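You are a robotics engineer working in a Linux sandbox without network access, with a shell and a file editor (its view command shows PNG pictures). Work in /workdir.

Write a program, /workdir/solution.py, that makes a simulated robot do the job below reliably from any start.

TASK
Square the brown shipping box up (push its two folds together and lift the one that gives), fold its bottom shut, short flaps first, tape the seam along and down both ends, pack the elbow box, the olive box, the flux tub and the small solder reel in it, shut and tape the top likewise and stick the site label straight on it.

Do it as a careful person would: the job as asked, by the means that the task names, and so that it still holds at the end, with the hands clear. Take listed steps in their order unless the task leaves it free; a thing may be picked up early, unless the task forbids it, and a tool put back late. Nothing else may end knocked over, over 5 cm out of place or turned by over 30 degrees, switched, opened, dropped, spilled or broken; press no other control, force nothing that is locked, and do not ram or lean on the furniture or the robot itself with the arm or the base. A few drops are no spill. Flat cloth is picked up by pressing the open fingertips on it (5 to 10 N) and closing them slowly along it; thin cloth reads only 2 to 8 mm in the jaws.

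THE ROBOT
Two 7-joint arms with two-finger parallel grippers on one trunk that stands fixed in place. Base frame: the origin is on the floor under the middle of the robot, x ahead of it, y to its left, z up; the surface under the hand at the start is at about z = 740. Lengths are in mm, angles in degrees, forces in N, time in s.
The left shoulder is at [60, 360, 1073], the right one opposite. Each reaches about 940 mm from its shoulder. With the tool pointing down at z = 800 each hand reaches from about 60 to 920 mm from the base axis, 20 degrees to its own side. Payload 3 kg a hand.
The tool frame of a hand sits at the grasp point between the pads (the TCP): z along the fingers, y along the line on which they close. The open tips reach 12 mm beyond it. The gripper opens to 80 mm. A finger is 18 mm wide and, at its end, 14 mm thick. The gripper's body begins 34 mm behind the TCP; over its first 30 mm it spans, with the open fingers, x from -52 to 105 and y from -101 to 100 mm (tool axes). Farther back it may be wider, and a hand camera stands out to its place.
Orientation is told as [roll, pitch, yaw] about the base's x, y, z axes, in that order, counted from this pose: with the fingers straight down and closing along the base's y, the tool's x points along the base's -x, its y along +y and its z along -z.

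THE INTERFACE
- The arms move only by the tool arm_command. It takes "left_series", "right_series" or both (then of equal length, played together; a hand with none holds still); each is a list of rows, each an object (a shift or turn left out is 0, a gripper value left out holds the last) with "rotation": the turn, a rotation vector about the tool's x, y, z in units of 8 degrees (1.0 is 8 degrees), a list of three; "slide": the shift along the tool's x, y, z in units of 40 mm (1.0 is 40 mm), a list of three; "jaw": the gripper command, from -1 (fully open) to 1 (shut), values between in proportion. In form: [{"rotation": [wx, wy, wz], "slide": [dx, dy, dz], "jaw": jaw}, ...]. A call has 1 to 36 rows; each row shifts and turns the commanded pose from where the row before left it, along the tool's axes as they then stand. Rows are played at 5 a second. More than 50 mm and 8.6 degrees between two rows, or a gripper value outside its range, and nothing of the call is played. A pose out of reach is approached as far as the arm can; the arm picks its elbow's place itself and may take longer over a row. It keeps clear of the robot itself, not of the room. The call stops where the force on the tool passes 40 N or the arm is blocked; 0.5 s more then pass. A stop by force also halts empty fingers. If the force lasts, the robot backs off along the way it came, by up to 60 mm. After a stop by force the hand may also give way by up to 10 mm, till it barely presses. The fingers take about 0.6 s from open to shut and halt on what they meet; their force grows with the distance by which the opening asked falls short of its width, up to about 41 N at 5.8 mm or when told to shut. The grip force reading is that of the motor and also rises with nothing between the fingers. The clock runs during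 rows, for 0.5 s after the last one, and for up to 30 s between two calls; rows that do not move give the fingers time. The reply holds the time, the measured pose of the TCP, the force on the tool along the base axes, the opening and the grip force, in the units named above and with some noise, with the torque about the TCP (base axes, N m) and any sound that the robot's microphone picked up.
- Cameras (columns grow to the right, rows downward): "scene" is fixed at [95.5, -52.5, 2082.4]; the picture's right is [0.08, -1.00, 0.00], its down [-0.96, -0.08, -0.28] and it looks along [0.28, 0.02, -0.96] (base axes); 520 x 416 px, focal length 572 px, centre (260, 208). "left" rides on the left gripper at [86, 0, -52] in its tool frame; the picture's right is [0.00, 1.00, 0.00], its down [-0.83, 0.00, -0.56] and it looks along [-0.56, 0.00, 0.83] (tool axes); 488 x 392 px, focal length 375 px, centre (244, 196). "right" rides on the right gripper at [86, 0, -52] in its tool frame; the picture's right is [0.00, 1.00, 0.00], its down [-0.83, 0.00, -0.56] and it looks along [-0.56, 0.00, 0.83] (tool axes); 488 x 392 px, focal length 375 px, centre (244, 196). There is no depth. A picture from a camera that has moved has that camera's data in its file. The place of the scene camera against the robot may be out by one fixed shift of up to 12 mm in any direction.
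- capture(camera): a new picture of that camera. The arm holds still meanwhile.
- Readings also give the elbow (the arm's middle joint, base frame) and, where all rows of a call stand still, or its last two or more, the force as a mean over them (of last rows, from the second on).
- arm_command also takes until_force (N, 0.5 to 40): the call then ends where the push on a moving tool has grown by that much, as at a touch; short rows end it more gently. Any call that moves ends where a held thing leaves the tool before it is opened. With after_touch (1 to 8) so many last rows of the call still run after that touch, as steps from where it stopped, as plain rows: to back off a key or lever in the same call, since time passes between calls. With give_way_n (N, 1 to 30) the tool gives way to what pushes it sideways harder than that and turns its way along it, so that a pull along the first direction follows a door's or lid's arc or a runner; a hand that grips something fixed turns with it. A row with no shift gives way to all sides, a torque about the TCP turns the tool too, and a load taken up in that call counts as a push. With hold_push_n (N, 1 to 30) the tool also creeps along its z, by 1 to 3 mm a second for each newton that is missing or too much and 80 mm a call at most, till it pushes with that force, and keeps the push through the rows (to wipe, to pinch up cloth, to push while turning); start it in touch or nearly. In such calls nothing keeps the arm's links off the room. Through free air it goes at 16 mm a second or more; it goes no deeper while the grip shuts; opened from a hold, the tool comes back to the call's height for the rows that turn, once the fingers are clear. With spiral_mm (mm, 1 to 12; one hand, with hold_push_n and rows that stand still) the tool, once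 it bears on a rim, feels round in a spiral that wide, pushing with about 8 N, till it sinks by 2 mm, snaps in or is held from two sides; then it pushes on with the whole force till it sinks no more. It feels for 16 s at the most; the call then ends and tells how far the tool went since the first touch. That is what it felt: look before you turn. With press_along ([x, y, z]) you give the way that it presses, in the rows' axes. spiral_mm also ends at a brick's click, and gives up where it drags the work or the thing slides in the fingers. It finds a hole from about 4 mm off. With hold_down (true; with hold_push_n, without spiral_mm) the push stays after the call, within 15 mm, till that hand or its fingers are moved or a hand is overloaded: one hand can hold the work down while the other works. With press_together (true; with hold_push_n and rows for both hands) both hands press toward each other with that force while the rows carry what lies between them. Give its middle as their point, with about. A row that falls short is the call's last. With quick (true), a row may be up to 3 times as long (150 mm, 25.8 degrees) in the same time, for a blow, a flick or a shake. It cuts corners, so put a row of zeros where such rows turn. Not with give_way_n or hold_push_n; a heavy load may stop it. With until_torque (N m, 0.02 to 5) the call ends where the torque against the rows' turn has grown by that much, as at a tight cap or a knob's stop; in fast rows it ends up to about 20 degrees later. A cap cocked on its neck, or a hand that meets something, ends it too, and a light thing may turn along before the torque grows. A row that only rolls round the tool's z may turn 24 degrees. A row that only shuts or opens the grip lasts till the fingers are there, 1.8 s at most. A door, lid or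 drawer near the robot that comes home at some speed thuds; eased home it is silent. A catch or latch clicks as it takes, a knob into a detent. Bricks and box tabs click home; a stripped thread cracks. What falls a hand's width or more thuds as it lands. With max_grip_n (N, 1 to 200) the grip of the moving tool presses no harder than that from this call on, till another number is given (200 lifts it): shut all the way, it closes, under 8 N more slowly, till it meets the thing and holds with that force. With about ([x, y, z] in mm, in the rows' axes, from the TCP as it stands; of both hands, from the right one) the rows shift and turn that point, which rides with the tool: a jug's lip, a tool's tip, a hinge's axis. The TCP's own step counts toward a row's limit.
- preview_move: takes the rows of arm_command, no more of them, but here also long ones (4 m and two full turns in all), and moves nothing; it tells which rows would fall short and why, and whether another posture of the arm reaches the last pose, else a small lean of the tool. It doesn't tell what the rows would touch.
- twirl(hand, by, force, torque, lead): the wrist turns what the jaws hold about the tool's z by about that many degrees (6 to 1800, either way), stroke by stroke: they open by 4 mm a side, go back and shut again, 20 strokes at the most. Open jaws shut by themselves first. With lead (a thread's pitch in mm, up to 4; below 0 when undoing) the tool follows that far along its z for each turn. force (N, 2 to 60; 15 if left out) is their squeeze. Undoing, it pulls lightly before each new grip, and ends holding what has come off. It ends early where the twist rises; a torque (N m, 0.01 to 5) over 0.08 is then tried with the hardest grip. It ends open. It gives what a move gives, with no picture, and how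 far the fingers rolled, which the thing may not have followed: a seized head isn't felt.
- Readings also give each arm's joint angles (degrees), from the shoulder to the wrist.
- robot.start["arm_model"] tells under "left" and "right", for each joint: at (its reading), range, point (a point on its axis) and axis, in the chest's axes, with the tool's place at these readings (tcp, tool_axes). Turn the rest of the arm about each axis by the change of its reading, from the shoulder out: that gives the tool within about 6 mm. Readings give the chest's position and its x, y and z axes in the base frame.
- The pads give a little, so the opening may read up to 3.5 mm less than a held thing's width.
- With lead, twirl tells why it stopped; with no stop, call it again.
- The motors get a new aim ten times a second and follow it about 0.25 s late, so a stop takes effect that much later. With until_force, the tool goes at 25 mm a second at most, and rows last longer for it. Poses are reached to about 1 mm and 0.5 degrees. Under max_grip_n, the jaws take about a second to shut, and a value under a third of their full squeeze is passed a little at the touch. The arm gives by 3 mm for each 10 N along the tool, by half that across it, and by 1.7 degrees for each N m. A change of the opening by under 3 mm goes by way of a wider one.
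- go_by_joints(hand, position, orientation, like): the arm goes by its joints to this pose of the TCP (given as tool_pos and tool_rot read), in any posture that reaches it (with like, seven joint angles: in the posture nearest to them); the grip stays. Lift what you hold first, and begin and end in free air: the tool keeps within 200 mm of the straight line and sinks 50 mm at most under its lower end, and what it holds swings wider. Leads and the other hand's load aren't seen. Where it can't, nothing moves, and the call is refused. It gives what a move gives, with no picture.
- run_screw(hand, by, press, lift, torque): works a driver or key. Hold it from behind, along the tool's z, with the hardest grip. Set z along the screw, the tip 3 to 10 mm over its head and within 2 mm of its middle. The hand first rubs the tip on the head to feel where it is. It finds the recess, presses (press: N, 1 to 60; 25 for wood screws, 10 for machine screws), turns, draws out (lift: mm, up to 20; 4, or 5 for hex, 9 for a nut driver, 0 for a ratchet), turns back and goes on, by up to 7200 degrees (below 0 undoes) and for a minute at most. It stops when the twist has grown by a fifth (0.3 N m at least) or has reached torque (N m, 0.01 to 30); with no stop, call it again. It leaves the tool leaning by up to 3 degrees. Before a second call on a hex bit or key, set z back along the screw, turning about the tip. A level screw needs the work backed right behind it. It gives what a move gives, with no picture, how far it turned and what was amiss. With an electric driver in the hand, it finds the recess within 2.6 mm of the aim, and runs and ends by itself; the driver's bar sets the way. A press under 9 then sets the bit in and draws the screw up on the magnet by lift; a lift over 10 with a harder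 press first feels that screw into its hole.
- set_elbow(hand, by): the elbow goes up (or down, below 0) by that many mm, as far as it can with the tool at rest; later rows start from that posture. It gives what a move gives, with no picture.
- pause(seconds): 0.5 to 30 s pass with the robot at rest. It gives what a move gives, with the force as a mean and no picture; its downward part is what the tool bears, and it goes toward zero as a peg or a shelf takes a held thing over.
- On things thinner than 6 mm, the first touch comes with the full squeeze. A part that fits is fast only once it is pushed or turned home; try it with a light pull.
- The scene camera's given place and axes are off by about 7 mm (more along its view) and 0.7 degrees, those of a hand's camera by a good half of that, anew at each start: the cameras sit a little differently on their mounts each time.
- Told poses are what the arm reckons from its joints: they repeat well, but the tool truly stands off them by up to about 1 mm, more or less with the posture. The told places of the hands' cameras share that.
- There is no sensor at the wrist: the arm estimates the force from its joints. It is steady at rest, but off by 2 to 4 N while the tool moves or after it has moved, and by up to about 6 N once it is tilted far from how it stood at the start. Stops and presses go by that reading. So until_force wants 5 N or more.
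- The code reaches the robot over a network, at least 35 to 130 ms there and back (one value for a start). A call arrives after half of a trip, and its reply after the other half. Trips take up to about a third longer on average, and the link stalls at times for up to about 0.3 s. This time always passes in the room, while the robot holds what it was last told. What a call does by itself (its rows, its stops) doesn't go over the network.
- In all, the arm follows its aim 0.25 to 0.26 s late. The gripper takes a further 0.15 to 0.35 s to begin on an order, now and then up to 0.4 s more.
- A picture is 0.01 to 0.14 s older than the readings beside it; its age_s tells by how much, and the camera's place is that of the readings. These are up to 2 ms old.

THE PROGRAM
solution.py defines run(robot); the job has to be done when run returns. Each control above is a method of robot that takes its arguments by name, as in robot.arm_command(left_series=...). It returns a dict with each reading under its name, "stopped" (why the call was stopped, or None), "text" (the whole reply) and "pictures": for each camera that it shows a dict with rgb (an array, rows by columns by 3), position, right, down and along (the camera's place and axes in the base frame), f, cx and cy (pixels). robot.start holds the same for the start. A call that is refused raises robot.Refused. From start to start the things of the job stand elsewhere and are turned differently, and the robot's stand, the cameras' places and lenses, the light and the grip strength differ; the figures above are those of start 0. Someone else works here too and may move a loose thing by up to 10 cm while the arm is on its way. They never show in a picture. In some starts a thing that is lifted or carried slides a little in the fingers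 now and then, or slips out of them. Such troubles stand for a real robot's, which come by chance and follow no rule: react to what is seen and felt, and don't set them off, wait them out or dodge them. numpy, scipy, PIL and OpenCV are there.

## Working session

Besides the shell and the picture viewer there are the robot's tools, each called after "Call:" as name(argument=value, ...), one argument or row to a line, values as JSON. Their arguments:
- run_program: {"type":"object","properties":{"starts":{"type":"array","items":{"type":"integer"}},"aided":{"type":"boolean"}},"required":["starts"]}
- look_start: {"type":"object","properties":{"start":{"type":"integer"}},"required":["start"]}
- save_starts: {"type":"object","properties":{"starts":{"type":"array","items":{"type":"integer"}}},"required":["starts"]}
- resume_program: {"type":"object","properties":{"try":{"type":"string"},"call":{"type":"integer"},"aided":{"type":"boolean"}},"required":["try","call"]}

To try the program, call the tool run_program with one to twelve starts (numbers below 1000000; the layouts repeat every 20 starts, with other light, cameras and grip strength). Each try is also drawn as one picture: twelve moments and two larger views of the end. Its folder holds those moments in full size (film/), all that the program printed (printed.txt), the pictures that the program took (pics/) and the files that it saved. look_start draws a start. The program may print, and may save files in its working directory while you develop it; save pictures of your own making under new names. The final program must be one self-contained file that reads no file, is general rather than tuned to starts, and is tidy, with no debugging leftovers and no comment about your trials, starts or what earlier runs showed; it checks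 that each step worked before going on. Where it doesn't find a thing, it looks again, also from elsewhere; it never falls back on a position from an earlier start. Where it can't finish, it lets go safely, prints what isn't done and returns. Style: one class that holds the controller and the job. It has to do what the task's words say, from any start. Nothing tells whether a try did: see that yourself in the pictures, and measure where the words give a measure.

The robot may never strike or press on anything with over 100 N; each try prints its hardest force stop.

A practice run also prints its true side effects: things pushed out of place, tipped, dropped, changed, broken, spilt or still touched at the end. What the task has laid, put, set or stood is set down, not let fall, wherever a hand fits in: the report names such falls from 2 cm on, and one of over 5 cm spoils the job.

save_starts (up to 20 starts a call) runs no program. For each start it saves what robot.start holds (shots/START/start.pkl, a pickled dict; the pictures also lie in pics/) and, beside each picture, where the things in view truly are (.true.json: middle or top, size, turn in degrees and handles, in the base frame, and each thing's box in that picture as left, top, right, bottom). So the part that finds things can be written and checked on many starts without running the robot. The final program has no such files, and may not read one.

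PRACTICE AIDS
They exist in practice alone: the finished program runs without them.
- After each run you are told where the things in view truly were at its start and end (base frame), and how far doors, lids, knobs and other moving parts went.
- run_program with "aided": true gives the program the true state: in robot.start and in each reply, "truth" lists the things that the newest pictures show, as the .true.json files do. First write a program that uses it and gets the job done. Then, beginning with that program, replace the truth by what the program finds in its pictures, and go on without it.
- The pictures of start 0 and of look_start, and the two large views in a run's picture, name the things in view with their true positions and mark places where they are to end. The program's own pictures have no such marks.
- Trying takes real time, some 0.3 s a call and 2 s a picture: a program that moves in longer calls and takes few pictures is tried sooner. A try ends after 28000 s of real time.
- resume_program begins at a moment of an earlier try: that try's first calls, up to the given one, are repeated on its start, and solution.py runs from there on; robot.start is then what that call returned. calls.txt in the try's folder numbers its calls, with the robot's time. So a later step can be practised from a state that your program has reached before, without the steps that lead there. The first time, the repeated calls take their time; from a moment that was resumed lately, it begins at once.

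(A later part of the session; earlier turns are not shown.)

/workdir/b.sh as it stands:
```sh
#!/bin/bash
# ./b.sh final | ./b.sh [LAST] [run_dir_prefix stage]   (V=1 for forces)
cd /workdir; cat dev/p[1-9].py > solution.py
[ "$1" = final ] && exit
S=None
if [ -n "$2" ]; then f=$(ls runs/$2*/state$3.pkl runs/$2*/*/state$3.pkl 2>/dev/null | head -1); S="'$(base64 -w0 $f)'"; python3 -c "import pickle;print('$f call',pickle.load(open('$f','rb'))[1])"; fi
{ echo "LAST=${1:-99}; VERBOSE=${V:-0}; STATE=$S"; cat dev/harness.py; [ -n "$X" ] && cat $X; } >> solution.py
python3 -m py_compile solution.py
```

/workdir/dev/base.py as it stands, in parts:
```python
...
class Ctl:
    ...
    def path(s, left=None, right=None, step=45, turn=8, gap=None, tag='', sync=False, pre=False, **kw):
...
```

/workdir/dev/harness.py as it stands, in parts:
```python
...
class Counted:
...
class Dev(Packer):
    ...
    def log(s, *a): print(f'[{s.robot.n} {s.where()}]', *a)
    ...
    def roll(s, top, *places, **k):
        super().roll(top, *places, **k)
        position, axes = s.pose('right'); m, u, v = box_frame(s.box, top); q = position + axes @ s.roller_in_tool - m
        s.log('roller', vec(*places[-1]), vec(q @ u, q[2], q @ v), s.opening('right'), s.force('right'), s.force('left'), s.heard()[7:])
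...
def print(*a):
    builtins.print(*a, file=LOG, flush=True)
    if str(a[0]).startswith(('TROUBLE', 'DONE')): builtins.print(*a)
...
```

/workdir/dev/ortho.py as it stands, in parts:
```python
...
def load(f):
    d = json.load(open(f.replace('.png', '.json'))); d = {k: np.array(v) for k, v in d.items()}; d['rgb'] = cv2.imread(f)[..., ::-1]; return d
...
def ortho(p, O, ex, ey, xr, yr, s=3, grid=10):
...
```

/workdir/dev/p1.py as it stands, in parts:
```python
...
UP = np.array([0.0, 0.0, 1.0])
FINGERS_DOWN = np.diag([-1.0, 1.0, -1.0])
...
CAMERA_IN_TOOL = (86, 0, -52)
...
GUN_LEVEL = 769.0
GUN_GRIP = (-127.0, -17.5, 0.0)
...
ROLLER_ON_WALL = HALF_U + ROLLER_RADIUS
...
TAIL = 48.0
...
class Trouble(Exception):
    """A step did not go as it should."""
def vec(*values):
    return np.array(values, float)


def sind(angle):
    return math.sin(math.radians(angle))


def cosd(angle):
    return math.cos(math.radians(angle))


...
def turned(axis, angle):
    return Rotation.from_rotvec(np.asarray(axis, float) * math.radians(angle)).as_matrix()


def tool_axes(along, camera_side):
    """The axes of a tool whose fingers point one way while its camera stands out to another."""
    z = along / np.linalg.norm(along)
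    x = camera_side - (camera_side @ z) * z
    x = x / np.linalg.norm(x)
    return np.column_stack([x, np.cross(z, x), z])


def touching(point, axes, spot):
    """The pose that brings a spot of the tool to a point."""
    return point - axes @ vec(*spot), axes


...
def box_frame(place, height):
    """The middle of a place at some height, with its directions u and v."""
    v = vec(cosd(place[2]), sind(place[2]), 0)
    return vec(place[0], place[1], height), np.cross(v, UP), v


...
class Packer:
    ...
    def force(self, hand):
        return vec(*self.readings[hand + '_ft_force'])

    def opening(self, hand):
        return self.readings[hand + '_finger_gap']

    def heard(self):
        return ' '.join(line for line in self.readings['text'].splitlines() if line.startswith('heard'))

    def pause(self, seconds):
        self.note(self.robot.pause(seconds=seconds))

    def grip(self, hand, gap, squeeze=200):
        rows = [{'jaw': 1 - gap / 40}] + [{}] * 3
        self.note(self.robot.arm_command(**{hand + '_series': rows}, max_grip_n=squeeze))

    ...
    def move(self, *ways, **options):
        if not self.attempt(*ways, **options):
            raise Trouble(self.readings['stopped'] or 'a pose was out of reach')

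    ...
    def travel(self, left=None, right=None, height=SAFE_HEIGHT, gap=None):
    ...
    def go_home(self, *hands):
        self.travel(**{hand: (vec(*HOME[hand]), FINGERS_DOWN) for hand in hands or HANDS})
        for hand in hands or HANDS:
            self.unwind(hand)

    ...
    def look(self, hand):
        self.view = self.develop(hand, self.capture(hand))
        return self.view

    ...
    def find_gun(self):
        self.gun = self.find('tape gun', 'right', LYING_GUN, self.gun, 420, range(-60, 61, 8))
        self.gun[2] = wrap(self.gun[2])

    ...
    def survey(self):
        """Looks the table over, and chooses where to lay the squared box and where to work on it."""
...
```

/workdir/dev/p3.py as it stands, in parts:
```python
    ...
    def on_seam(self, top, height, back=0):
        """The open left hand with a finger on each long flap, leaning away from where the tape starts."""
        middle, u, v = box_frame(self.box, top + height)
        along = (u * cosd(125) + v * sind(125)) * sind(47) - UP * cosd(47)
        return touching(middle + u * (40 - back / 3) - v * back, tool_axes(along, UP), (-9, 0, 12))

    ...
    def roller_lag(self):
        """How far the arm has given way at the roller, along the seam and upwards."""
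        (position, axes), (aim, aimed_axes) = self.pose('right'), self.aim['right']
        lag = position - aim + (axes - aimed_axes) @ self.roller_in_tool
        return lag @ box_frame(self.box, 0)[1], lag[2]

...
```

```bash
cd /workdir && cat > dev/x.py <<'EOF'
def run(robot):
    s=Dev(Counted(robot)); out=[]
    s.grip('right',0); s.pause(1); out.append(s.readings['right_finger_force']); s.grip('right',80)
    s.survey(); s.find_gun()
    def above(place, lift, ahead=0):
        axes = turned(UP, place[2])
        spot = axes @ vec(ahead - 65, GUN_GRIP[1], GUN_LEVEL + lift)
        return vec(place[0], place[1], 0) + spot, axes @ FINGERS_DOWN
    s.travel(right=above(s.gun, 70, 50), height=1000, gap=60)
    s.move(right=[above(s.gun, 40), above(s.gun, 0)], step=10)
    for sq in (200,15,200,200):
        s.grip('right',0,sq); out.append((sq,s.readings['right_finger_force'],s.opening('right')))
    s.pause(3); out.append(s.readings['right_finger_force'])
    s.grip('right',60)
    s.move(right=[above(s.gun, 40)], step=10)
    print('DONE',out)
EOF
X=dev/x.py ./b.sh
```

```text
(no output)
```

Call:
run_program(
  starts=[0,3,5,7],
  aided=true,
)

```text
start 0: the program ran to its end; ended at 36 s after 20 calls; force stops 0; side effects: none; picture: runs/075_start0/film.png
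truly, at the start (base frame, mm): elbow box middle [354.0, 299.0, 764.0], turned 6.0 degrees; brown shipping box inside top [384.0, -153.0, 828.0], turned -73.0 degrees; olive box middle [461.0, 220.0, 760.0], turned 6.0 degrees; flux tub middle [454.0, 310.0, 764.0], turned 6.0 degrees; small solder reel middle [359.0, 209.0, 759.0], turned 6.0 degrees; site label middle [590.0, 61.0, 815.0], turned -108.0 degrees; brown shipping box front top flap middle [517.0, -112.0, 742.0], turned to 0.0 degrees (shut 90.0, open 0.0); brown shipping box left top flap middle [503.0, -80.0, 749.0], turned to 0.0 degrees (shut 90.0, open 0.0); brown shipping box back top flap middle [567.0, -275.0, 752.0], turned to 0.0 degrees (shut 90.0, open 0.0); brown shipping box left wall middle [417.0, -106.0, 749.0], turned to 2.0 degrees (shut 90.0, open 0.0); label feeder middle [615.0, 53.0, 777.0], turned -108.0 degrees; brown shipping box back wall middle [477.0, -302.0, 752.0], turned to 178.0 degrees (shut 90.0, open 0.0); order tray middle [404.0, 259.0, 746.0], turned 6.0 degrees; shipping box leaflet middle [854.0, -196.0, 873.0], turned -93.0 degrees; brown shipping box left bottom flap middle [331.0, -133.0, 749.0], turned to 0.0 degrees (shut 90.0, open 0.0); brown shipping box front bottom flap middle [337.0, -167.0, 742.0], turned to 0.0 degrees (shut 90.0, open 0.0)
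truly, at the end (base frame, mm): brown shipping box middle [427.0, -140.0, 742.0], turned -73.0 degrees; elbow box middle [354.0, 299.0, 764.0], turned 6.0 degrees; brown shipping box inside top [384.0, -153.0, 828.0], turned -73.0 degrees; olive box middle [461.0, 220.0, 760.0], turned 6.0 degrees; flux tub middle [454.0, 310.0, 764.0], turned 6.0 degrees; small solder reel middle [359.0, 209.0, 759.0], turned 6.0 degrees; site label middle [590.0, 61.0, 815.0], turned -108.0 degrees; red tape gun middle [523.0, -549.0, 769.0], turned -10.0 degrees; brown shipping box back bottom flap middle [387.0, -330.0, 752.0], turned to 0.0 degrees (shut 90.0, open 0.0); brown shipping box back wall middle [477.0, -302.0, 752.0], turned to 178.0 degrees (shut 90.0, open 0.0); brown shipping box back top flap middle [567.0, -275.0, 752.0], turned to 0.0 degrees (shut 90.0, open 0.0); brown shipping box front bottom flap middle [337.0, -167.0, 742.0], turned to 0.0 degrees (shut 90.0, open 0.0); brown shipping box left bottom flap middle [331.0, -133.0, 749.0], turned to 0.0 degrees (shut 90.0, open 0.0)
truly, parts that move: brown shipping box front top flap turns from 90 (shut) to 0 (open) degrees: 0 at the start, 0 to 0 on the way, 0 at the end; brown shipping box left top flap turns from 90 (shut) to 0 (open) degrees: 0 at the start, 0 to 0 on the way, 0 at the end; brown shipping box back top flap turns from 90 (shut) to 0 (open) degrees: 0 at the start, 0 to 0 on the way, 0 at the end; brown shipping box left wall turns from 90 (shut) to 0 (open) degrees: 2 at the start, 2 to 2 on the way, 2 at the end; brown shipping box back wall turns from 90 (shut) to 0 (open) degrees: 178 at the start, 178 to 178 on the way, 178 at the end; brown shipping box left bottom flap turns from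 90 (shut) to 0 (open) degrees: 0 at the start, 0 to 0 on the way, 0 at the end; brown shipping box front bottom flap turns from 90 (shut) to 0 (open) degrees: 0 at the start, 0 to 0 on the way, 0 at the end; brown shipping box back bottom flap turns from 90 (shut) to 0 (open) degrees: 0 at the start, 0 to 0 on the way, 0 at the end
DONE [20.2, (200, 41.0, 22.0), (15, 16.7, 22.0), (200, 41.0, 22.0), (200, 41.4, 22.0), 41.2]

start 3: the program ran to its end; ended at 35 s after 20 calls; force stops 0; side effects: none; picture: runs/075_start3/film.png
truly, at the start (base frame, mm): elbow box middle [404.0, 86.0, 764.0], turned 96.0 degrees; brown shipping box inside top [401.0, -185.0, 828.0], turned -74.0 degrees; olive box middle [484.0, 192.0, 760.0], turned 96.0 degrees; flux tub middle [394.0, 186.0, 764.0], turned 96.0 degrees; small solder reel middle [494.0, 91.0, 759.0], turned 96.0 degrees; site label middle [663.0, 139.0, 815.0], turned -66.0 degrees; label feeder middle [686.0, 149.0, 777.0], turned -66.0 degrees; order tray middle [444.0, 136.0, 746.0], turned 96.0 degrees; brown shipping box back top flap middle [580.0, -311.0, 752.0], turned to 0.0 degrees (shut 90.0, open 0.0); brown shipping box back wall middle [490.0, -337.0, 752.0], turned to 178.0 degrees (shut 90.0, open 0.0); shipping box leaflet middle [870.0, -298.0, 873.0], turned -103.0 degrees; brown shipping box back bottom flap middle [399.0, -362.0, 752.0], turned to 0.0 degrees (shut 90.0, open 0.0); red tape gun middle [533.0, -552.0, 769.0], turned -18.0 degrees; brown shipping box front top flap middle [535.0, -148.0, 742.0], turned to 0.0 degrees (shut 90.0, open 0.0); brown shipping box left top flap middle [521.0, -115.0, 749.0], turned to 0.0 degrees (shut 90.0, open 0.0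); brown shipping box left wall middle [435.0, -139.0, 749.0], turned to 2.0 degrees (shut 90.0, open 0.0)
truly, at the end (base frame, mm): brown shipping box middle [444.0, -173.0, 742.0], turned -74.0 degrees; elbow box middle [404.0, 86.0, 764.0], turned 96.0 degrees; brown shipping box inside top [401.0, -185.0, 828.0], turned -74.0 degrees; olive box middle [484.0, 192.0, 760.0], turned 96.0 degrees; flux tub middle [394.0, 186.0, 764.0], turned 96.0 degrees; small solder reel middle [494.0, 91.0, 759.0], turned 96.0 degrees; site label middle [663.0, 139.0, 815.0], turned -66.0 degrees; red tape gun middle [533.0, -550.0, 769.0], turned -18.0 degrees; brown shipping box right bottom flap middle [413.0, -395.0, 745.0], turned to -0.0 degrees (shut 90.0, open 0.0); brown shipping box back bottom flap middle [399.0, -362.0, 752.0], turned to 0.0 degrees (shut 90.0, open 0.0); brown shipping box back wall middle [490.0, -337.0, 752.0], turned to 178.0 degrees (shut 90.0, open 0.0); brown shipping box back top flap middle [580.0, -311.0, 752.0], turned to 0.0 degrees (shut 90.0, open 0.0); brown shipping box front bottom flap middle [354.0, -198.0, 742.0], turned to 0.0 degrees (shut 90.0, open 0.0); brown shipping box left bottom flap middle [348.0, -163.0, 749.0], turned to 0.0 degrees (shut 90.0, open 0.0); brown shipping box front top flap middle [535.0, -148.0, 742.0], turned to 0.0 degrees (shut 90.0, open 0.0); brown shipping box left wall middle [435.0, -139.0, 749.0], turned to 2.0 degrees (shut 90.0, open 0.0)
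truly, parts that move: brown shipping box back top flap turns from 90 (shut) to 0 (open) degrees: 0 at the start, 0 to 0 on the way, 0 at the end; brown shipping box back wall turns from 90 (shut) to 0 (open) degrees: 178 at the start, 178 to 178 on the way, 178 at the end; brown shipping box back bottom flap turns from 90 (shut) to 0 (open) degrees: 0 at the start, 0 to 0 on the way, 0 at the end; brown shipping box front top flap turns from 90 (shut) to 0 (open) degrees: 0 at the start, 0 to 0 on the way, 0 at the end; brown shipping box left top flap turns from 90 (shut) to 0 (open) degrees: 0 at the start, 0 to 0 on the way, 0 at the end; brown shipping box left wall turns from 90 (shut) to 0 (open) degrees: 2 at the start, 2 to 2 on the way, 2 at the end; brown shipping box front bottom flap turns from 90 (shut) to 0 (open) degrees: 0 at the start, 0 to 0 on the way, 0 at the end; brown shipping box left bottom flap turns from 90 (shut) to 0 (open) degrees: 0 at the start, 0 to 0 on the way, 0 at the end
DONE [19.4, (200, 25.4, 22.1), (15, 15.2, 22.1), (200, 24.9, 21.8), (200, 24.8, 21.8), 25.0]

start 5: the program ran to its end; ended at 36 s after 20 calls; force stops 0; side effects: none; picture: runs/075_start5/film.png
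truly, at the start (base frame, mm): elbow box middle [335.0, 120.0, 764.0], turned 68.0 degrees; brown shipping box inside top [389.0, -219.0, 828.0], turned -83.0 degrees; olive box middle [455.0, 177.0, 760.0], turned 68.0 degrees; flux tub middle [373.0, 213.0, 764.0], turned 68.0 degrees; small solder reel middle [417.0, 82.0, 759.0], turned 68.0 degrees; site label middle [597.0, 27.0, 815.0], turned -69.0 degrees; label feeder middle [621.0, 36.0, 777.0], turned -69.0 degrees; brown shipping box back top flap middle [546.0, -372.0, 752.0], turned to 0.0 degrees (shut 90.0, open 0.0); brown shipping box back wall middle [453.0, -383.0, 752.0], turned to 178.0 degrees (shut 90.0, open 0.0); order tray middle [394.0, 145.0, 746.0], turned 68.0 degrees; brown shipping box front top flap middle [526.0, -203.0, 742.0], turned to 0.0 degrees (shut 90.0, open 0.0); brown shipping box left top flap middle [518.0, -168.0, 749.0], turned to 0.0 degrees (shut 90.0, open 0.0); brown shipping box back bottom flap middle [360.0, -394.0, 752.0], turned to 0.0 degrees (shut 90.0, open 0.0); brown shipping box left wall middle [429.0, -179.0, 749.0], turned to 2.0 degrees (shut 90.0, open 0.0); red tape gun middle [451.0, -627.0, 769.0], turned 13.0 degrees; shipping box leaflet middle [865.0, -195.0, 873.0], turned -86.0 degrees
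truly, at the end (base frame, mm): elbow box middle [335.0, 120.0, 764.0], turned 68.0 degrees; brown shipping box inside top [389.0, -219.0, 828.0], turned -83.0 degrees; olive box middle [455.0, 177.0, 760.0], turned 68.0 degrees; flux tub middle [373.0, 213.0, 764.0], turned 68.0 degrees; small solder reel middle [417.0, 82.0, 759.0], turned 68.0 degrees; site label middle [597.0, 27.0, 815.0], turned -69.0 degrees; red tape gun middle [450.0, -628.0, 769.0], turned 13.0 degrees; brown shipping box right wall middle [457.0, -418.0, 745.0], turned to 2.0 degrees (shut 90.0, open 0.0); brown shipping box back bottom flap middle [360.0, -394.0, 752.0], turned to 0.0 degrees (shut 90.0, open 0.0); brown shipping box back wall middle [453.0, -383.0, 752.0], turned to 178.0 degrees (shut 90.0, open 0.0); brown shipping box back top flap middle [546.0, -372.0, 752.0], turned to 0.0 degrees (shut 90.0, open 0.0); folded red t-shirt middle [481.0, -1084.0, 749.0], turned -91.0 degrees; folded red t-shirt middle [464.0, -1089.0, 769.0], turned -89.0 degrees; brown shipping box front bottom flap middle [340.0, -225.0, 742.0], turned to 0.0 degrees (shut 90.0, open 0.0)
truly, parts that move: brown shipping box back top flap turns from 90 (shut) to 0 (open) degrees: 0 at the start, 0 to 0 on the way, 0 at the end; brown shipping box back wall turns from 90 (shut) to 0 (open) degrees: 178 at the start, 178 to 178 on the way, 178 at the end; brown shipping box front top flap turns from 90 (shut) to 0 (open) degrees: 0 at the start, 0 to 0 on the way, 0 at the end; brown shipping box left top flap turns from 90 (shut) to 0 (open) degrees: 0 at the start, 0 to 0 on the way, 0 at the end; brown shipping box back bottom flap turns from 90 (shut) to 0 (open) degrees: 0 at the start, 0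 to 0 on the way, 0 at the end; brown shipping box left wall turns from 90 (shut) to 0 (open) degrees: 2 at the start, 2 to 2 on the way, 2 at the end; brown shipping box right bottom flap turns from 90 (shut) to 0 (open) degrees: -0 at the start, -0 to -0 on the way, -0 at the end; brown shipping box front bottom flap turns from 90 (shut) to 0 (open) degrees: 0 at the start, 0 to 0 on the way, 0 at the end
DONE [20.7, (200, 26.1, 21.8), (15, 15.6, 21.8), (200, 26.4, 21.8), (200, 25.7, 21.8), 26.1]

start 7: the program ran to its end; ended at 35 s after 20 calls; force stops 0; side effects: none; picture: runs/075_start7/film.png
truly, at the start (base frame, mm): elbow box middle [401.0, 276.0, 764.0], turned -23.0 degrees; brown shipping box inside top [419.0, -178.0, 828.0], turned -64.0 degrees; olive box middle [456.0, 155.0, 760.0], turned -23.0 degrees; flux tub middle [493.0, 237.0, 764.0], turned -23.0 degrees; small solder reel middle [362.0, 194.0, 759.0], turned -23.0 degrees; site label middle [638.0, 89.0, 815.0], turned -62.0 degrees; order tray middle [425.0, 217.0, 746.0], turned -23.0 degrees; label feeder middle [661.0, 101.0, 777.0], turned -62.0 degrees; shipping box leaflet middle [831.0, -236.0, 873.0], turned -83.0 degrees; brown shipping box back top flap middle [618.0, -270.0, 752.0], turned to 0.0 degrees (shut 90.0, open 0.0); brown shipping box back wall middle [534.0, -311.0, 752.0], turned to 178.0 degrees (shut 90.0, open 0.0); brown shipping box front top flap middle [544.0, -117.0, 742.0], turned to 0.0 degrees (shut 90.0, open 0.0); brown shipping box left top flap middle [525.0, -87.0, 749.0], turned to 0.0 degrees (shut 90.0, open 0.0); brown shipping box left wall middle [444.0, -127.0, 749.0], turned to 2.0 degrees (shut 90.0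, open 0.0); brown shipping box back bottom flap middle [449.0, -352.0, 752.0], turned to 0.0 degrees (shut 90.0, open 0.0); brown shipping box front bottom flap middle [375.0, -199.0, 742.0], turned to 0.0 degrees (shut 90.0, open 0.0)
truly, at the end (base frame, mm): brown shipping box middle [460.0, -158.0, 742.0], turned -64.0 degrees; elbow box middle [401.0, 276.0, 764.0], turned -23.0 degrees; brown shipping box inside top [419.0, -178.0, 828.0], turned -64.0 degrees; olive box middle [456.0, 155.0, 760.0], turned -23.0 degrees; flux tub middle [493.0, 237.0, 764.0], turned -23.0 degrees; small solder reel middle [362.0, 194.0, 759.0], turned -23.0 degrees; site label middle [638.0, 89.0, 815.0], turned -62.0 degrees; red tape gun middle [498.0, -557.0, 769.0], turned 14.0 degrees; brown shipping box right bottom flap middle [468.0, -382.0, 745.0], turned to -0.0 degrees (shut 90.0, open 0.0); brown shipping box back bottom flap middle [449.0, -352.0, 752.0], turned to 0.0 degrees (shut 90.0, open 0.0); brown shipping box back wall middle [534.0, -311.0, 752.0], turned to 178.0 degrees (shut 90.0, open 0.0); brown shipping box back top flap middle [618.0, -270.0, 752.0], turned to 0.0 degrees (shut 90.0, open 0.0); brown shipping box left bottom flap middle [363.0, -166.0, 749.0], turned to 0.0 degrees (shut 90.0, open 0.0)
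truly, parts that move: brown shipping box back top flap turns from 90 (shut) to 0 (open) degrees: 0 at the start, 0 to 0 on the way, 0 at the end; brown shipping box back wall turns from 90 (shut) to 0 (open) degrees: 178 at the start, 178 to 178 on the way, 178 at the end; brown shipping box front top flap turns from 90 (shut) to 0 (open) degrees: 0 at the start, 0 to 0 on the way, 0 at the end; brown shipping box left top flap turns from 90 (shut) to 0 (open) degrees: 0 at the start, 0 to 0 on the way, 0 at the end; brown shipping box left wall turns from 90 (shut) to 0 (open) degrees: 2 at the start, 2 to 2 on the way, 2 at the end; brown shipping box back bottom flap turns from 90 (shut) to 0 (open) degrees: 0 at the start, 0 to 0 on the way, 0 at the end; brown shipping box front bottom flap turns from 90 (shut) to 0 (open) degrees: 0 at the start, 0 to 0 on the way, 0 at the end; brown shipping box left bottom flap turns from 90 (shut) to 0 (open) degrees: 0 at the start, 0 to 0 on the way, 0 at the end
DONE [18.9, (200, 23.9, 22.0), (15, 14.4, 22.0), (200, 24.1, 22.0), (200, 24.0, 22.0), 23.9]
```

```bash
cd /workdir && cat dev/ortho.py; ls runs/075_start0/pics runs/075_start7/pics; cat runs/075_start0/log.txt
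```

```text
import json, numpy as np, cv2
def load(f):
    d = json.load(open(f.replace('.png', '.json'))); d = {k: np.array(v) for k, v in d.items()}; d['rgb'] = cv2.imread(f)[..., ::-1]; return d
def proj(p, P):
    q = P - p['position']; z = q @ p['along']
    return np.stack([p['cx'] + p['f'] * (q @ p['right']) / z, p['cy'] + p['f'] * (q @ p['down']) / z], -1)
def ortho(p, O, ex, ey, xr, yr, s=3, grid=10):
    xs = np.arange(xr[0], xr[1], 1 / s); ys = np.arange(yr[1], yr[0], -1 / s)
    P = np.array(O) + xs[None, :, None] * np.array(ex) + ys[:, None, None] * np.array(ey)
    uv = proj(p, P).astype(np.float32) - 0.5
    im = np.ascontiguousarray(cv2.remap(p['rgb'], uv[..., 0], uv[..., 1], cv2.INTER_CUBIC)[..., ::-1])
    if grid:
        for x in range(int(np.ceil(xr[0] / grid)) * grid, xr[1], grid):
            for y in range(int(np.ceil(yr[0] / grid)) * grid, yr[1], grid):
                cv2.circle(im, (int((x - xr[0]) * s), int((yr[1] - y) * s)), 1 if x % 50 or y % 50 else 3, (255, 255, 0), -1)
            if x % 50 == 0: cv2.putText(im, str(x), (int((x - xr[0]) * s), 12), 0, 0.45, (255, 255, 255))
        for y in range(int(np.ceil(yr[0] / 50)) * 50, yr[1], 50): cv2.putText(im, str(y), (0, int((yr[1] - y) * s)), 0, 0.45, (255, 255, 255))
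    return im
runs/075_start0/pics:
000_left.json
000_left.png
000_right.json
000_right.png
000_scene.json
000_scene.png
006_left.json
006_left.png
007_right.json
007_right.png
010_left.json
010_left.png
011_right.json
011_right.png
013_right.json
013_right.png

runs/075_start7/pics:
000_left.json
000_left.png
000_right.json
000_right.png
000_scene.json
000_scene.png
006_left.json
006_left.png
007_right.json
007_right.png
010_left.json
010_left.png
011_right.json
011_right.png
013_right.json
013_right.png
[11] found tape gun [ 526.3 -548.9   -9.5] true [523.0, -551.0, 769.0] -9.0 
DONE [20.2, (200, 41.0, 22.0), (15, 16.7, 22.0), (200, 41.0, 22.0), (200, 41.4, 22.0), 41.2]
```

```bash
cd /workdir && cat > /tmp/o.py <<'EOF'
import sys; sys.path.insert(0,'dev')
from ortho import *
p=load('runs/075_start0/pics/013_right.png')
a=np.radians(-9.5)
ims=[ortho(p,(526.3,-548.9,z),(np.cos(a),np.sin(a),0),(-np.sin(a),np.cos(a),0),(-160,170),(-80,80),s=3) for z in (745,795)]
cv2.imwrite('/tmp/o.png',np.vstack(ims))
EOF
python3 /tmp/o.py
```

```text
(no output)
```

View /tmp/o.png

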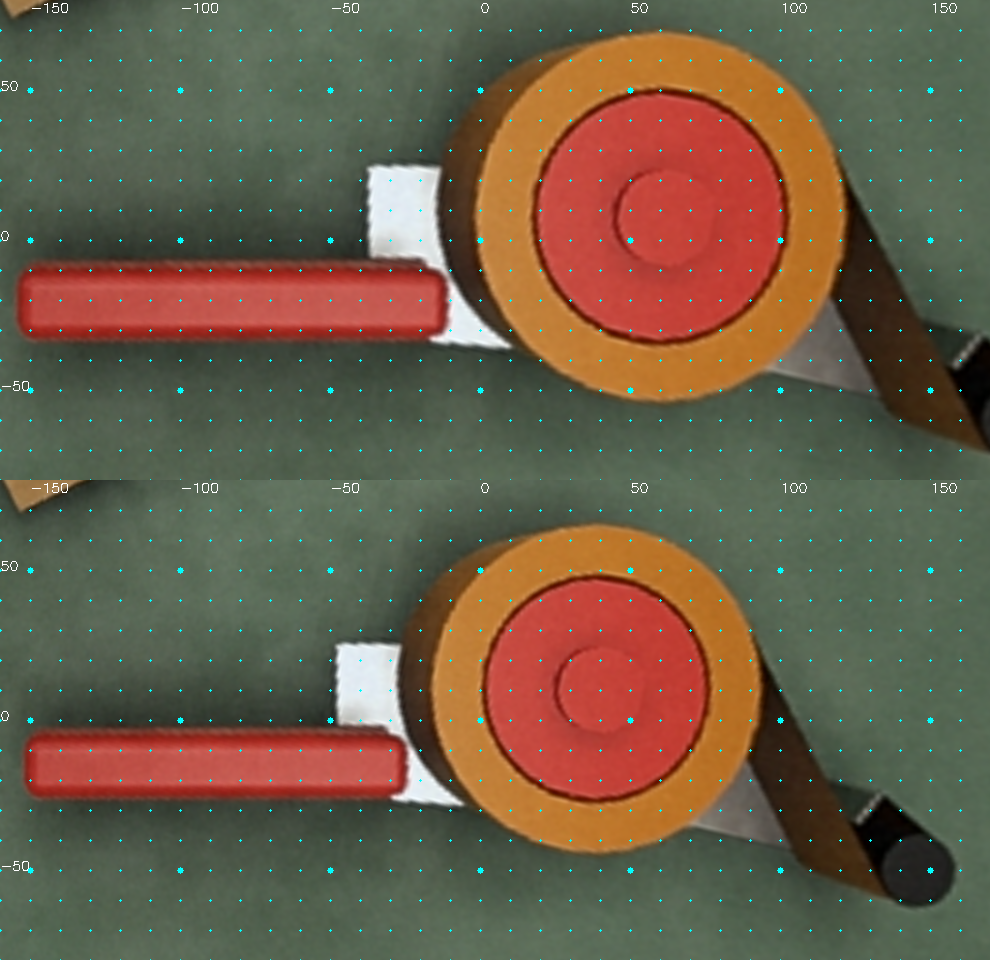

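```bash
cd /workdir && cat > dev/x.py <<'EOF'
class Dev(Dev):
    def start_tape(s, top):
        wall = -ROLLER_ON_WALL
        s.roll(top, (wall - 15, 0), (wall - 10, -TAIL), step=25)
        s.pause(1); s.log('free', s.force('right'), s.readings['right_wrist_torque'])
        for d in (12, 18, 24, 30, 38, 46):
            s.roll(top, (wall + d, -TAIL), step=4, pressing=True)
            rip = 'rip' in s.heard()
            s.pause(0.6); s.log('   ', d, s.roller_lag(), s.force('right'), s.readings['right_wrist_torque'], s.opening('right'))
            if rip: break
        s.roll(top, (wall + d, -TAIL + 12), step=4, pressing=True)
        s.roll(top, (wall + 12, -TAIL + 12), step=4, pressing=True)
        s.roll(top, (wall + 12, -TAIL + 26), step=4, pressing=True)
        s.roll(top, (wall + 6, -TAIL + 26), step=4, pressing=True)
        s.roll(top, (wall + 6, -TAIL + 40), step=4, pressing=True)
        s.look('right')
        raise Trouble('test')
EOF
V=1 X=dev/x.py ./b.sh 5 073_start5 5
```

```text
runs/073_start5/state5.pkl call 61
```

Call:
resume_program(
  try="runs/073_start5",
  call=61,
  aided=true,
)

```text
start 5: the program ran to its end; ended at 247 s after 41 calls; force stops 0; side effects: order box back bottom is still touched; order box front bottom is still touched; order gun is still touched; picture: runs/076_start5/film.png
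truly, at the start (base frame, mm): elbow box middle [335.0, 120.0, 764.0], turned 68.0 degrees; brown shipping box inside top [389.0, -219.0, 828.0], turned -83.0 degrees; olive box middle [455.0, 177.0, 760.0], turned 68.0 degrees; flux tub middle [373.0, 213.0, 764.0], turned 68.0 degrees; small solder reel middle [417.0, 82.0, 759.0], turned 68.0 degrees; site label middle [597.0, 27.0, 815.0], turned -69.0 degrees; label feeder middle [621.0, 36.0, 777.0], turned -69.0 degrees; brown shipping box back top flap middle [546.0, -372.0, 752.0], turned to 0.0 degrees (shut 90.0, open 0.0); brown shipping box back wall middle [453.0, -383.0, 752.0], turned to 178.0 degrees (shut 90.0, open 0.0); order tray middle [394.0, 145.0, 746.0], turned 68.0 degrees; brown shipping box front top flap middle [526.0, -203.0, 742.0], turned to 0.0 degrees (shut 90.0, open 0.0); brown shipping box left top flap middle [518.0, -168.0, 749.0], turned to 0.0 degrees (shut 90.0, open 0.0); brown shipping box back bottom flap middle [360.0, -394.0, 752.0], turned to 0.0 degrees (shut 90.0, open 0.0); brown shipping box left wall middle [429.0, -179.0, 749.0], turned to 2.0 degrees (shut 90.0, open 0.0); red tape gun middle [451.0, -627.0, 769.0], turned 13.0 degrees; shipping box leaflet middle [865.0, -195.0, 873.0], turned -86.0 degrees
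truly, at the end (base frame, mm): brown shipping box middle [400.0, -198.0, 876.0], turned -94.0 degrees; elbow box middle [335.0, 120.0, 764.0], turned 68.0 degrees; brown shipping box inside top [487.0, -204.0, 921.0], turned -94.0 degrees; olive box middle [455.0, 177.0, 760.0], turned 68.0 degrees; flux tub middle [373.0, 213.0, 764.0], turned 68.0 degrees; small solder reel middle [417.0, 82.0, 759.0], turned 68.0 degrees; site label middle [597.0, 27.0, 815.0], turned -69.0 degrees; brown shipping box front bottom flap middle [444.0, -201.0, 927.0], turned to 90.3 degrees (shut 90.0, open 0.0); brown shipping box back bottom flap middle [531.0, -202.0, 927.0], turned to 90.3 degrees (shut 90.0, open 0.0); brown shipping box left bottom flap middle [494.0, -123.0, 923.0], turned to 90.1 degrees (shut 90.0, open 0.0); red tape gun middle [505.0, -19.0, 1058.0], turned 21.0 degrees; brown shipping box left wall middle [496.0, -80.0, 876.0], turned to 91.8 degrees (shut 90.0, open 0.0); brown shipping box front top flap middle [403.0, -198.0, 783.0], turned to 3.5 degrees (shut 90.0, open 0.0); brown shipping box left top flap middle [496.0, -80.0, 786.0], turned to 0.0 degrees (shut 90.0, open 0.0); label feeder middle [621.0, 36.0, 777.0], turned -69.0 degrees; shipping box leaflet middle [865.0, -195.0, 873.0], turned -86.0 degrees
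truly, parts that move: brown shipping box back top flap turns from 90 (shut) to 0 (open) degrees: 0 at the start, -0.9 to 0.1 on the way, -0.9 at the end; brown shipping box back wall turns from 90 (shut) to 0 (open) degrees: 178 at the start, 49.6 to 178 on the way, 88.2 at the end; brown shipping box front top flap turns from 90 (shut) to 0 (open) degrees: 0 at the start, 0 to 3.5 on the way, 3.5 at the end; brown shipping box left top flap turns from 90 (shut) to 0 (open) degrees: 0 at the start, 0 to 0 on the way, 0 at the end; brown shipping box back bottom flap turns from 90 (shut) to 0 (open) degrees: 0 at the start, 0 to 90.3 on the way, 90.3 at the end; brown shipping box left wall turns from 90 (shut) to 0 (open) degrees: 2 at the start, 2 to 130.4 on the way, 91.8 at the end; brown shipping box front bottom flap turns from 90 (shut) to 0 (open) degrees: 0 at the start, 0 to 90.3 on the way, 90.3 at the end; brown shipping box left bottom flap turns from 90 (shut) to 0 (open) degrees: 0 at the start, 0 to 146.8 on the way, 90.1 at the end
TROUBLE tape its bottom test ['tape_bottom:978', 'tape:972', 'run_tape:941']
```

```bash
cd /workdir && cat $(ls -d runs/*|tail -1)/log.txt | cut -c1-200
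```

```text
== 5 tape its bottom (call 61)
[63] found box [ 490.9 -201.7   -4.1] true [491.0, -204.0, 921.0] -94.0 bbf=53 bw=88 fbf=52 lbf=89 lw=92 rbf=90 rw=92
[65] found tape gun [ 451.1 -638.5    5.7] true [450.0, -638.0, 769.0] 5.0 
[66 swing:1182] swing right [-34. -16.  -1. 126.  -0.  85.  -0.] [  40.  -54.  -71.  136.  -53.   76. -188.]
[70 take_gun:816] F [-0.3 -0.6 -1.4] [ 0.5 -1.6 -1.9] 0.0 21.8
[73 take_gun:820] STOP stopped in row 10 (right hand): touch [ 449.6  299.6 1149.3] [ 524.9 -648.8 1020.4]
[75 sight_gun:1192] gun reach 267.8 [-22.5  32.5 265.1] grip 25.9
[78 swing:1182] swing left [-61. -41. 121.  98. -13.  64. -77.] [ 93.  28. -25.  96. -36.  72. -63.]
[80 run_tape:938] roller [-161.1   40. ] [-161.4   41.4   -0.4] 21.8 [-0.4 -3.2 -2.8] [ 1.3 -0.9  0.4] 
[83 start_tape:1226] roller [-146.1  -48. ] [-145.9  -47.4   -0. ] 21.8 [-0.5 -1.6 -3.1] [ 2.5  0.  13.8] 
[84 start_tape:1227] free [-0.2 -1.2 -3.3] [0.26, 0.2, -0.06]
[85 start_tape:1229] roller [-124.1  -48. ] [-131.7  -48.     0.7] 22.2 [-1.   1.9 -5. ] [ 2.  -1.2 12.7] 
[86 start_tape:1231]     12 (np.float64(-7.474003133984445), np.float64(0.04649123225582663)) [-1.   1.7 -4.7] [0.86, -0.01, 0.17] 22.2
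[87 start_tape:1229] roller [-118.1  -48. ] [-126.2  -48.7    0.3] 22.2 [-0.1  3.2 -4.3] [ 2.2 -1.  13.3] 
[88 start_tape:1231]     18 (np.float64(-8.126917406613247), np.float64(-0.698500023308807)) [ 0.   3.3 -4.2] [0.86, 0.09, 0.08] 22.2
[89 start_tape:1229] roller [-112.1  -48. ] [-120.6  -48.1    0.5] 22.6 [ 0.5  3.6 -5.1] [ 2.6 -0.8 13.2] 
[90 start_tape:1231]     24 (np.float64(-8.499467679096314), np.float64(-0.14171624489361478)) [ 0.5  3.4 -4.9] [0.94, 0.18, 0.06] 22.6
[91 start_tape:1229] roller [-106.1  -48. ] [-114.8  -48.4    0.8] 23.0 [ 0.1  3.5 -5.5] [ 2.6 -0.9 13.1] 
[92 start_tape:1231]     30 (np.float64(-8.593083889101749), np.float64(-0.4417162448935693)) [ 0.1  3.1 -5.7] [0.92, 0.05, 0.23] 23.0
[93 start_tape:1229] roller [-98.1 -48. ] [-107.6  -48.7    0.3] 23.8 [ 1.4  2.8 -4.9] [ 1.9 -0.9 14. ] 
[94 start_tape:1231]     38 (np.float64(-9.367241587509902), np.float64(-0.6831377044126479)) [ 1.4  2.8 -4.6] [1.09, 0.23, 0.12] 23.8
[95 start_tape:1229] roller [-90.1 -48. ] [-99.5 -47.9  -0.2] 24.2 [ 0.   3.7 -4.7] [ 1.8 -1.1 13.8] 
[96 start_tape:1231]     46 (np.float64(-9.450921427777505), np.float64(0.07409301085279119)) [ 0.1  4.  -4.6] [0.93, 0.28, 0.13] 24.2
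[97 start_tape:1233] roller [-90.1 -36. ] [-98.5 -36.4  -0.2] 24.6 [-0.1  2.8 -4.6] [ 1.7 -1.7 13.7] 
[98 start_tape:1234] roller [-124.1  -36. ] [-125.5  -35.8    0.2] 22.6 [-1.1  0.1 -4.8] [ 2.3 -1.7 11.8] 
[99 start_tape:1235] roller [-124.1  -22. ] [-126.4  -22.2   -0.1] 22.2 [-0.6 -0.1 -4.4] [ 2.8 -0.9 12.4] 
[100 start_tape:1236] roller [-130.1  -22. ] [-130.1  -21.7    1. ] 22.2 [-0.7 -1.6 -3.9] [ 2.6 -1.5 12.6] 
[101 start_tape:1237] roller [-130.1   -8. ] [-130.4   -7.6    1. ] 22.2 [-2.9 -0.1 -4.6] [ 3.  -0.6 12.6] 
TROUBLE tape its bottom test ['tape_bottom:978', 'tape:972', 'run_tape:941']
```

```bash
cd /workdir && cat > dev/x.py <<'EOF'
class Dev(Dev):
    def start_tape(s, top):
        wall = -ROLLER_ON_WALL
        s.roll(top, (wall - 15, 0), (wall - 10, -TAIL-6), step=25)
        for d, lean, step in ((20, 0, 15), (25, 0, 40), (25, -12, 4), (25, -12, 40), (30, -16, 45)):
            s.roll(top, (wall - 12, -TAIL-6, lean), step=15, pressing=True)
            s.roll(top, (wall + d, -TAIL-6, lean), step=step, pressing=True)
            rip = 'rip' in s.heard()
            s.log('   ', d, lean, step, s.roller_lag(), s.opening('right'))
            if rip: break
        s.roll(top, (wall + d, -TAIL + 12, lean), step=4, pressing=True)
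        s.roll(top, (wall + d, -6, lean), step=4, pressing=True)
        s.roll(top, (wall - 20, -6, lean), (wall - 40, 150, lean), step=15, pressing=True)
        s.move([s.on_seam(top, 25), s.on_seam(top, 25, 110)], step=20)
        s.roll(top, (wall - 40, 150, lean), (350, 150, 0), step=40)
        s.go_home('left')
        middle, u, v = box_frame(s.box, top); side = -1
        axes = tool_axes(-UP * cosd(12) - side * u * sind(12), side * u)
        s.travel(left=touching(middle + side * u * 300 + UP * 200, axes, CAMERA_IN_TOOL), gap=80)
        s.look('left')
        raise Trouble('test')
EOF
V=1 X=dev/x.py ./b.sh 5 073_start5 5
```

```text
runs/073_start5/state5.pkl call 61
```

Call:
resume_program(
  try="runs/073_start5",
  call=61,
  aided=true,
)

```text
start 5: the program ran to its end; ended at 260 s after 41 calls; force stops 0; side effects: order gun is still touched; picture: runs/077_start5/film.png
truly, at the start (base frame, mm): elbow box middle [335.0, 120.0, 764.0], turned 68.0 degrees; brown shipping box inside top [389.0, -219.0, 828.0], turned -83.0 degrees; olive box middle [455.0, 177.0, 760.0], turned 68.0 degrees; flux tub middle [373.0, 213.0, 764.0], turned 68.0 degrees; small solder reel middle [417.0, 82.0, 759.0], turned 68.0 degrees; site label middle [597.0, 27.0, 815.0], turned -69.0 degrees; label feeder middle [621.0, 36.0, 777.0], turned -69.0 degrees; brown shipping box back top flap middle [546.0, -372.0, 752.0], turned to 0.0 degrees (shut 90.0, open 0.0); brown shipping box back wall middle [453.0, -383.0, 752.0], turned to 178.0 degrees (shut 90.0, open 0.0); order tray middle [394.0, 145.0, 746.0], turned 68.0 degrees; brown shipping box front top flap middle [526.0, -203.0, 742.0], turned to 0.0 degrees (shut 90.0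, open 0.0); brown shipping box left top flap middle [518.0, -168.0, 749.0], turned to 0.0 degrees (shut 90.0, open 0.0); brown shipping box back bottom flap middle [360.0, -394.0, 752.0], turned to 0.0 degrees (shut 90.0, open 0.0); brown shipping box left wall middle [429.0, -179.0, 749.0], turned to 2.0 degrees (shut 90.0, open 0.0); red tape gun middle [451.0, -627.0, 769.0], turned 13.0 degrees; shipping box leaflet middle [865.0, -195.0, 873.0], turned -86.0 degrees
truly, at the end (base frame, mm): brown shipping box middle [323.0, -160.0, 876.0], turned -100.0 degrees; elbow box middle [335.0, 120.0, 764.0], turned 68.0 degrees; brown shipping box inside top [409.0, -175.0, 921.0], turned -100.0 degrees; olive box middle [455.0, 177.0, 760.0], turned 68.0 degrees; flux tub middle [373.0, 213.0, 764.0], turned 68.0 degrees; small solder reel middle [417.0, 82.0, 759.0], turned 68.0 degrees; site label middle [597.0, 27.0, 815.0], turned -69.0 degrees; red tape gun middle [472.0, -501.0, 1210.0], turned -3.0 degrees; brown shipping box left bottom flap middle [422.0, -98.0, 924.0], turned to 89.0 degrees (shut 90.0, open 0.0); brown shipping box left wall middle [430.0, -56.0, 876.0], turned to 89.1 degrees (shut 90.0, open 0.0); brown shipping box back bottom flap middle [460.0, -186.0, 953.0], turned to 53.4 degrees (shut 90.0, open 0.0); brown shipping box front bottom flap middle [358.0, -166.0, 953.0], turned to 53.4 degrees (shut 90.0, open 0.0); brown shipping box back wall middle [494.0, -192.0, 876.0], turned to 90.9 degrees (shut 90.0, open 0.0); brown shipping box left top flap middle [430.0, -56.0, 787.0], turned to 0.0 degrees (shut 90.0, open 0.0); brown shipping box right bottom flap middle [396.0, -253.0, 923.0], turned to 89.6 degrees (shut 90.0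, open 0.0); label feeder middle [621.0, 36.0, 777.0], turned -69.0 degrees
truly, parts that move: brown shipping box back top flap turns from 90 (shut) to 0 (open) degrees: 0 at the start, -1.3 to 0.2 on the way, 0.2 at the end; brown shipping box back wall turns from 90 (shut) to 0 (open) degrees: 178 at the start, 88.1 to 178 on the way, 90.9 at the end; brown shipping box front top flap turns from 90 (shut) to 0 (open) degrees: 0 at the start, 0 to 3.8 on the way, 3 at the end; brown shipping box left top flap turns from 90 (shut) to 0 (open) degrees: 0 at the start, 0 to 0 on the way, 0 at the end; brown shipping box back bottom flap turns from 90 (shut) to 0 (open) degrees: 0 at the start, 0 to 90.3 on the way, 53.4 at the end; brown shipping box left wall turns from 90 (shut) to 0 (open) degrees: 2 at the start, 2 to 91.9 on the way, 89.1 at the end; brown shipping box front bottom flap turns from 90 (shut) to 0 (open) degrees: 51.5 at the start, 51.5 to 90.3 on the way, 53.4 at the end; brown shipping box right bottom flap turns from 90 (shut) to 0 (open) degrees: 89.7 at the start, 89.6 to 90.1 on the way, 89.6 at the end
TROUBLE tape its bottom test ['tape_bottom:978', 'tape:972', 'run_tape:941']
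```

```bash
cd /workdir && d=$(ls -d runs/*|tail -1); tail -n +9 $d/log.txt | cut -c1-200; ls $d/pics | tail -4
```

```text
[80 run_tape:938] roller [-161.1   40. ] [-161.4   40.6    2.9] 21.8 [ 0.4 -1.9 -3.2] [ 1.  -1.8 -1.6] 
[83 start_tape:1226] roller [-146.1  -54. ] [-145.7  -54.1   -0.3] 21.8 [-0.6 -0.7 -4.6] [ 2.7 -1.3 13.2] 
[84 start_tape:1228] roller [-148.1  -54.     0. ] [-147.6  -53.8    0.7] 21.8 [-0.9 -1.1 -4.6] [ 3.4 -1.5 13.2] 
[85 start_tape:1229] roller [-116.1  -54.     0. ] [-124.4  -54.1    0.2] 22.6 [ 0.4  3.8 -3.6] [ 3.2  0.  15.2] 
[85 start_tape:1231]     20 0 15 (np.float64(-8.328284790853592), np.float64(-0.06877928628157526)) 22.6
[86 start_tape:1228] roller [-148.1  -54.     0. ] [-147.6  -53.9   -0.2] 21.8 [-1.8 -0.9 -5.1] [ 2.8 -0.2 14.3] 
[87 start_tape:1229] roller [-111.1  -54.     0. ] [-120.1  -55.1   -0.5] 23.0 [-0.1  1.6 -4. ] [ 3.  -1.7 14.3] 
[87 start_tape:1231]     25 0 40 (np.float64(-8.961263754689847), np.float64(-1.1125524299624288)) 23.0
[88 start_tape:1228] roller [-148.1  -54.   -12. ] [-146.8  -53.9    0.1] 21.8 [-1.7 -2.3 -4. ] [ 1.4  0.9 13.5] 
[89 start_tape:1229] roller [-111.1  -54.   -12. ] [-120.4  -52.9   -1. ] 22.6 [-0.5  4.9 -5.3] [ 3.  -1.2 12.6] 
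[89 start_tape:1231]     25 -12 4 (np.float64(-9.303415113959156), np.float64(1.059296236180718)) 22.6
[90 start_tape:1228] roller [-148.1  -54.   -12. ] [-147.7  -54.     0.1] 21.8 [-1.6 -2.3 -2.4] [ 2.7 -2.2 12.4] 
[91 start_tape:1229] roller [-111.1  -54.   -12. ] [-121.   -52.4    0.4] 22.6 [-0.4  3.7 -4.6] [ 2.3 -2.4 11.7] 
[91 start_tape:1231]     25 -12 40 (np.float64(-9.929621904046147), np.float64(1.608421167202836)) 22.6
[92 start_tape:1228] roller [-148.1  -54.   -16. ] [-145.9  -53.5   -1.1] 21.8 [-2.7 -2.6 -5.5] [ 2.  -1.2 14.6] 
[93 start_tape:1229] roller [-106.1  -54.   -16. ] [-117.5  -50.2    0.1] 23.0 [-0.8  3.9 -2.5] [ 3.6 -0.6 16. ] 
[93 start_tape:1231]     30 -16 45 (np.float64(-11.447651009506394), np.float64(3.8452962930468315)) 23.0
[94 start_tape:1233] roller [-106.1  -36.   -16. ] [-111.8  -34.5   -0.2] 23.4 [-1.5  1.3 -3.2] [ 2.5 -3.5 14.4] 
[95 start_tape:1234] roller [-106.1   -6.   -16. ] [-110.8   -5.1    0.1] 23.4 [-2.5  2.7 -3. ] [ 2.4 -2.5 14.2] 
[96 start_tape:1235] roller [-176.1  150.   -16. ] [-175.8  150.3    0.3] 21.8 [-2.1 -0.8 -4.8] [ 2.5 -3.8 13.1] rip, snap
[98 start_tape:1237] roller [350. 150.   0.] [350.  149.3   1.6] 21.8 [-0.3  0.  -3.6] [ 2.5 -1.2  2.2] 
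[100 swing:1182] swing left [ 60. -41. -41. 135. -26.  80.  33.] [  4. -30.   4. 136.   2.  74.   7.]
TROUBLE tape its bottom test ['tape_bottom:978', 'tape:972', 'run_tape:941']
100_right.json
100_right.png
132_left.json
132_left.png
```

```bash
cd /workdir && cat mont.py | head -20; d=runs/077_start5; ls $d/film; python3 mont.py /tmp/m.png 2 1 $d/pics/132_left.png $(ls $d/film/*|tail -4|head -3)
```

```text
import sys
from PIL import Image
# mont.py out cols scale files...
out, cols, sc = sys.argv[1], int(sys.argv[2]), float(sys.argv[3]); fs = sys.argv[4:]
ims = [Image.open(f).convert('RGB') for f in fs]
w = int(max(i.width for i in ims) * sc); h = int(max(i.height for i in ims) * sc)
W = Image.new('RGB', (w * cols, h * ((len(ims) + cols - 1) // cols)))
import os
for k, i in enumerate(ims):
    i = i.resize((int(i.width * sc), int(i.height * sc)), Image.LANCZOS)
    if os.environ.get('ROT'): i = i.rotate(180)
    W.paste(i, (k % cols * w, k // cols * h))
W.save(out)
00_171s.png
01_182s.png
02_182s.png
03_192s.png
04_208s.png
05_219s.png
06_219s.png
07_231s.png
08_244s.png
09_260s.png
10_260s.png
11_260s.png
```

View /tmp/m.png

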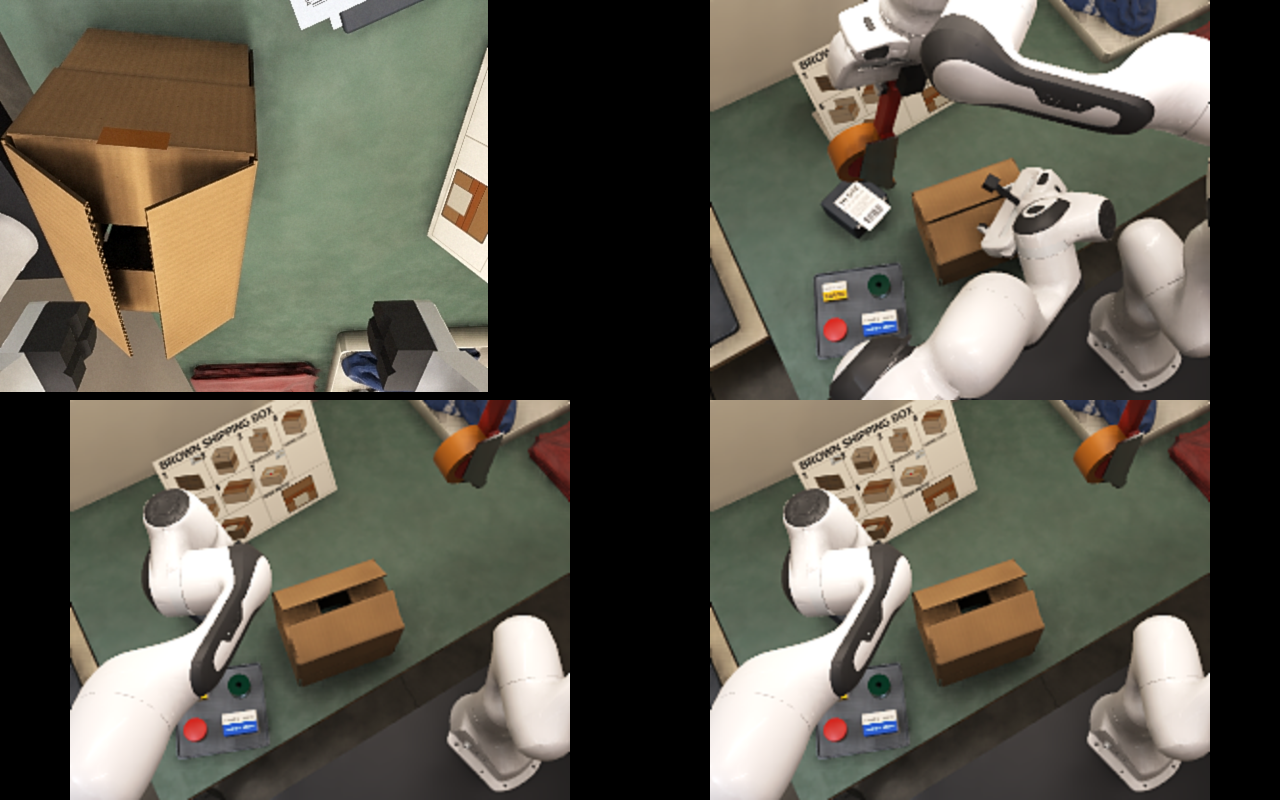

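```bash
cd /workdir && cat > dev/x.py <<'EOF'
class Dev(Dev):
    def on_roller(s, top, along, height, lean=0, across=0, pry=0):
        p, A = super().on_roller(top, along, height, lean, across)
        return p, turned(box_frame(s.box, 0)[2], -pry) @ A
    def start_tape(s, top):
        wall = -ROLLER_ON_WALL
        s.roll(top, (wall - 15, 0), (wall - 10, -TAIL), step=25)
        s.roll(top, (wall + 10, -TAIL, 0), step=4, pressing=True)
        for pry in (3, 6, 9, 12, 15, 18, 21, 24, 27):
            s.roll(top, (wall + 10, -TAIL, 0, 0, pry), step=4, turn=1, pressing=True)
            s.log('   ', pry, vec(*s.roller_lag()), s.opening('right'), s.readings['right_wrist_torque'], s.readings['right_finger_force'])
            if s.roller_lag()[0] < -13: break
        s.look('right')
        s.roll(top, (wall + 10, -6, 0, 0, pry), step=4, pressing=True)
        raise Trouble('test')
EOF
V=1 X=dev/x.py ./b.sh 5 073_start5 5
```

```text
runs/073_start5/state5.pkl call 61
```

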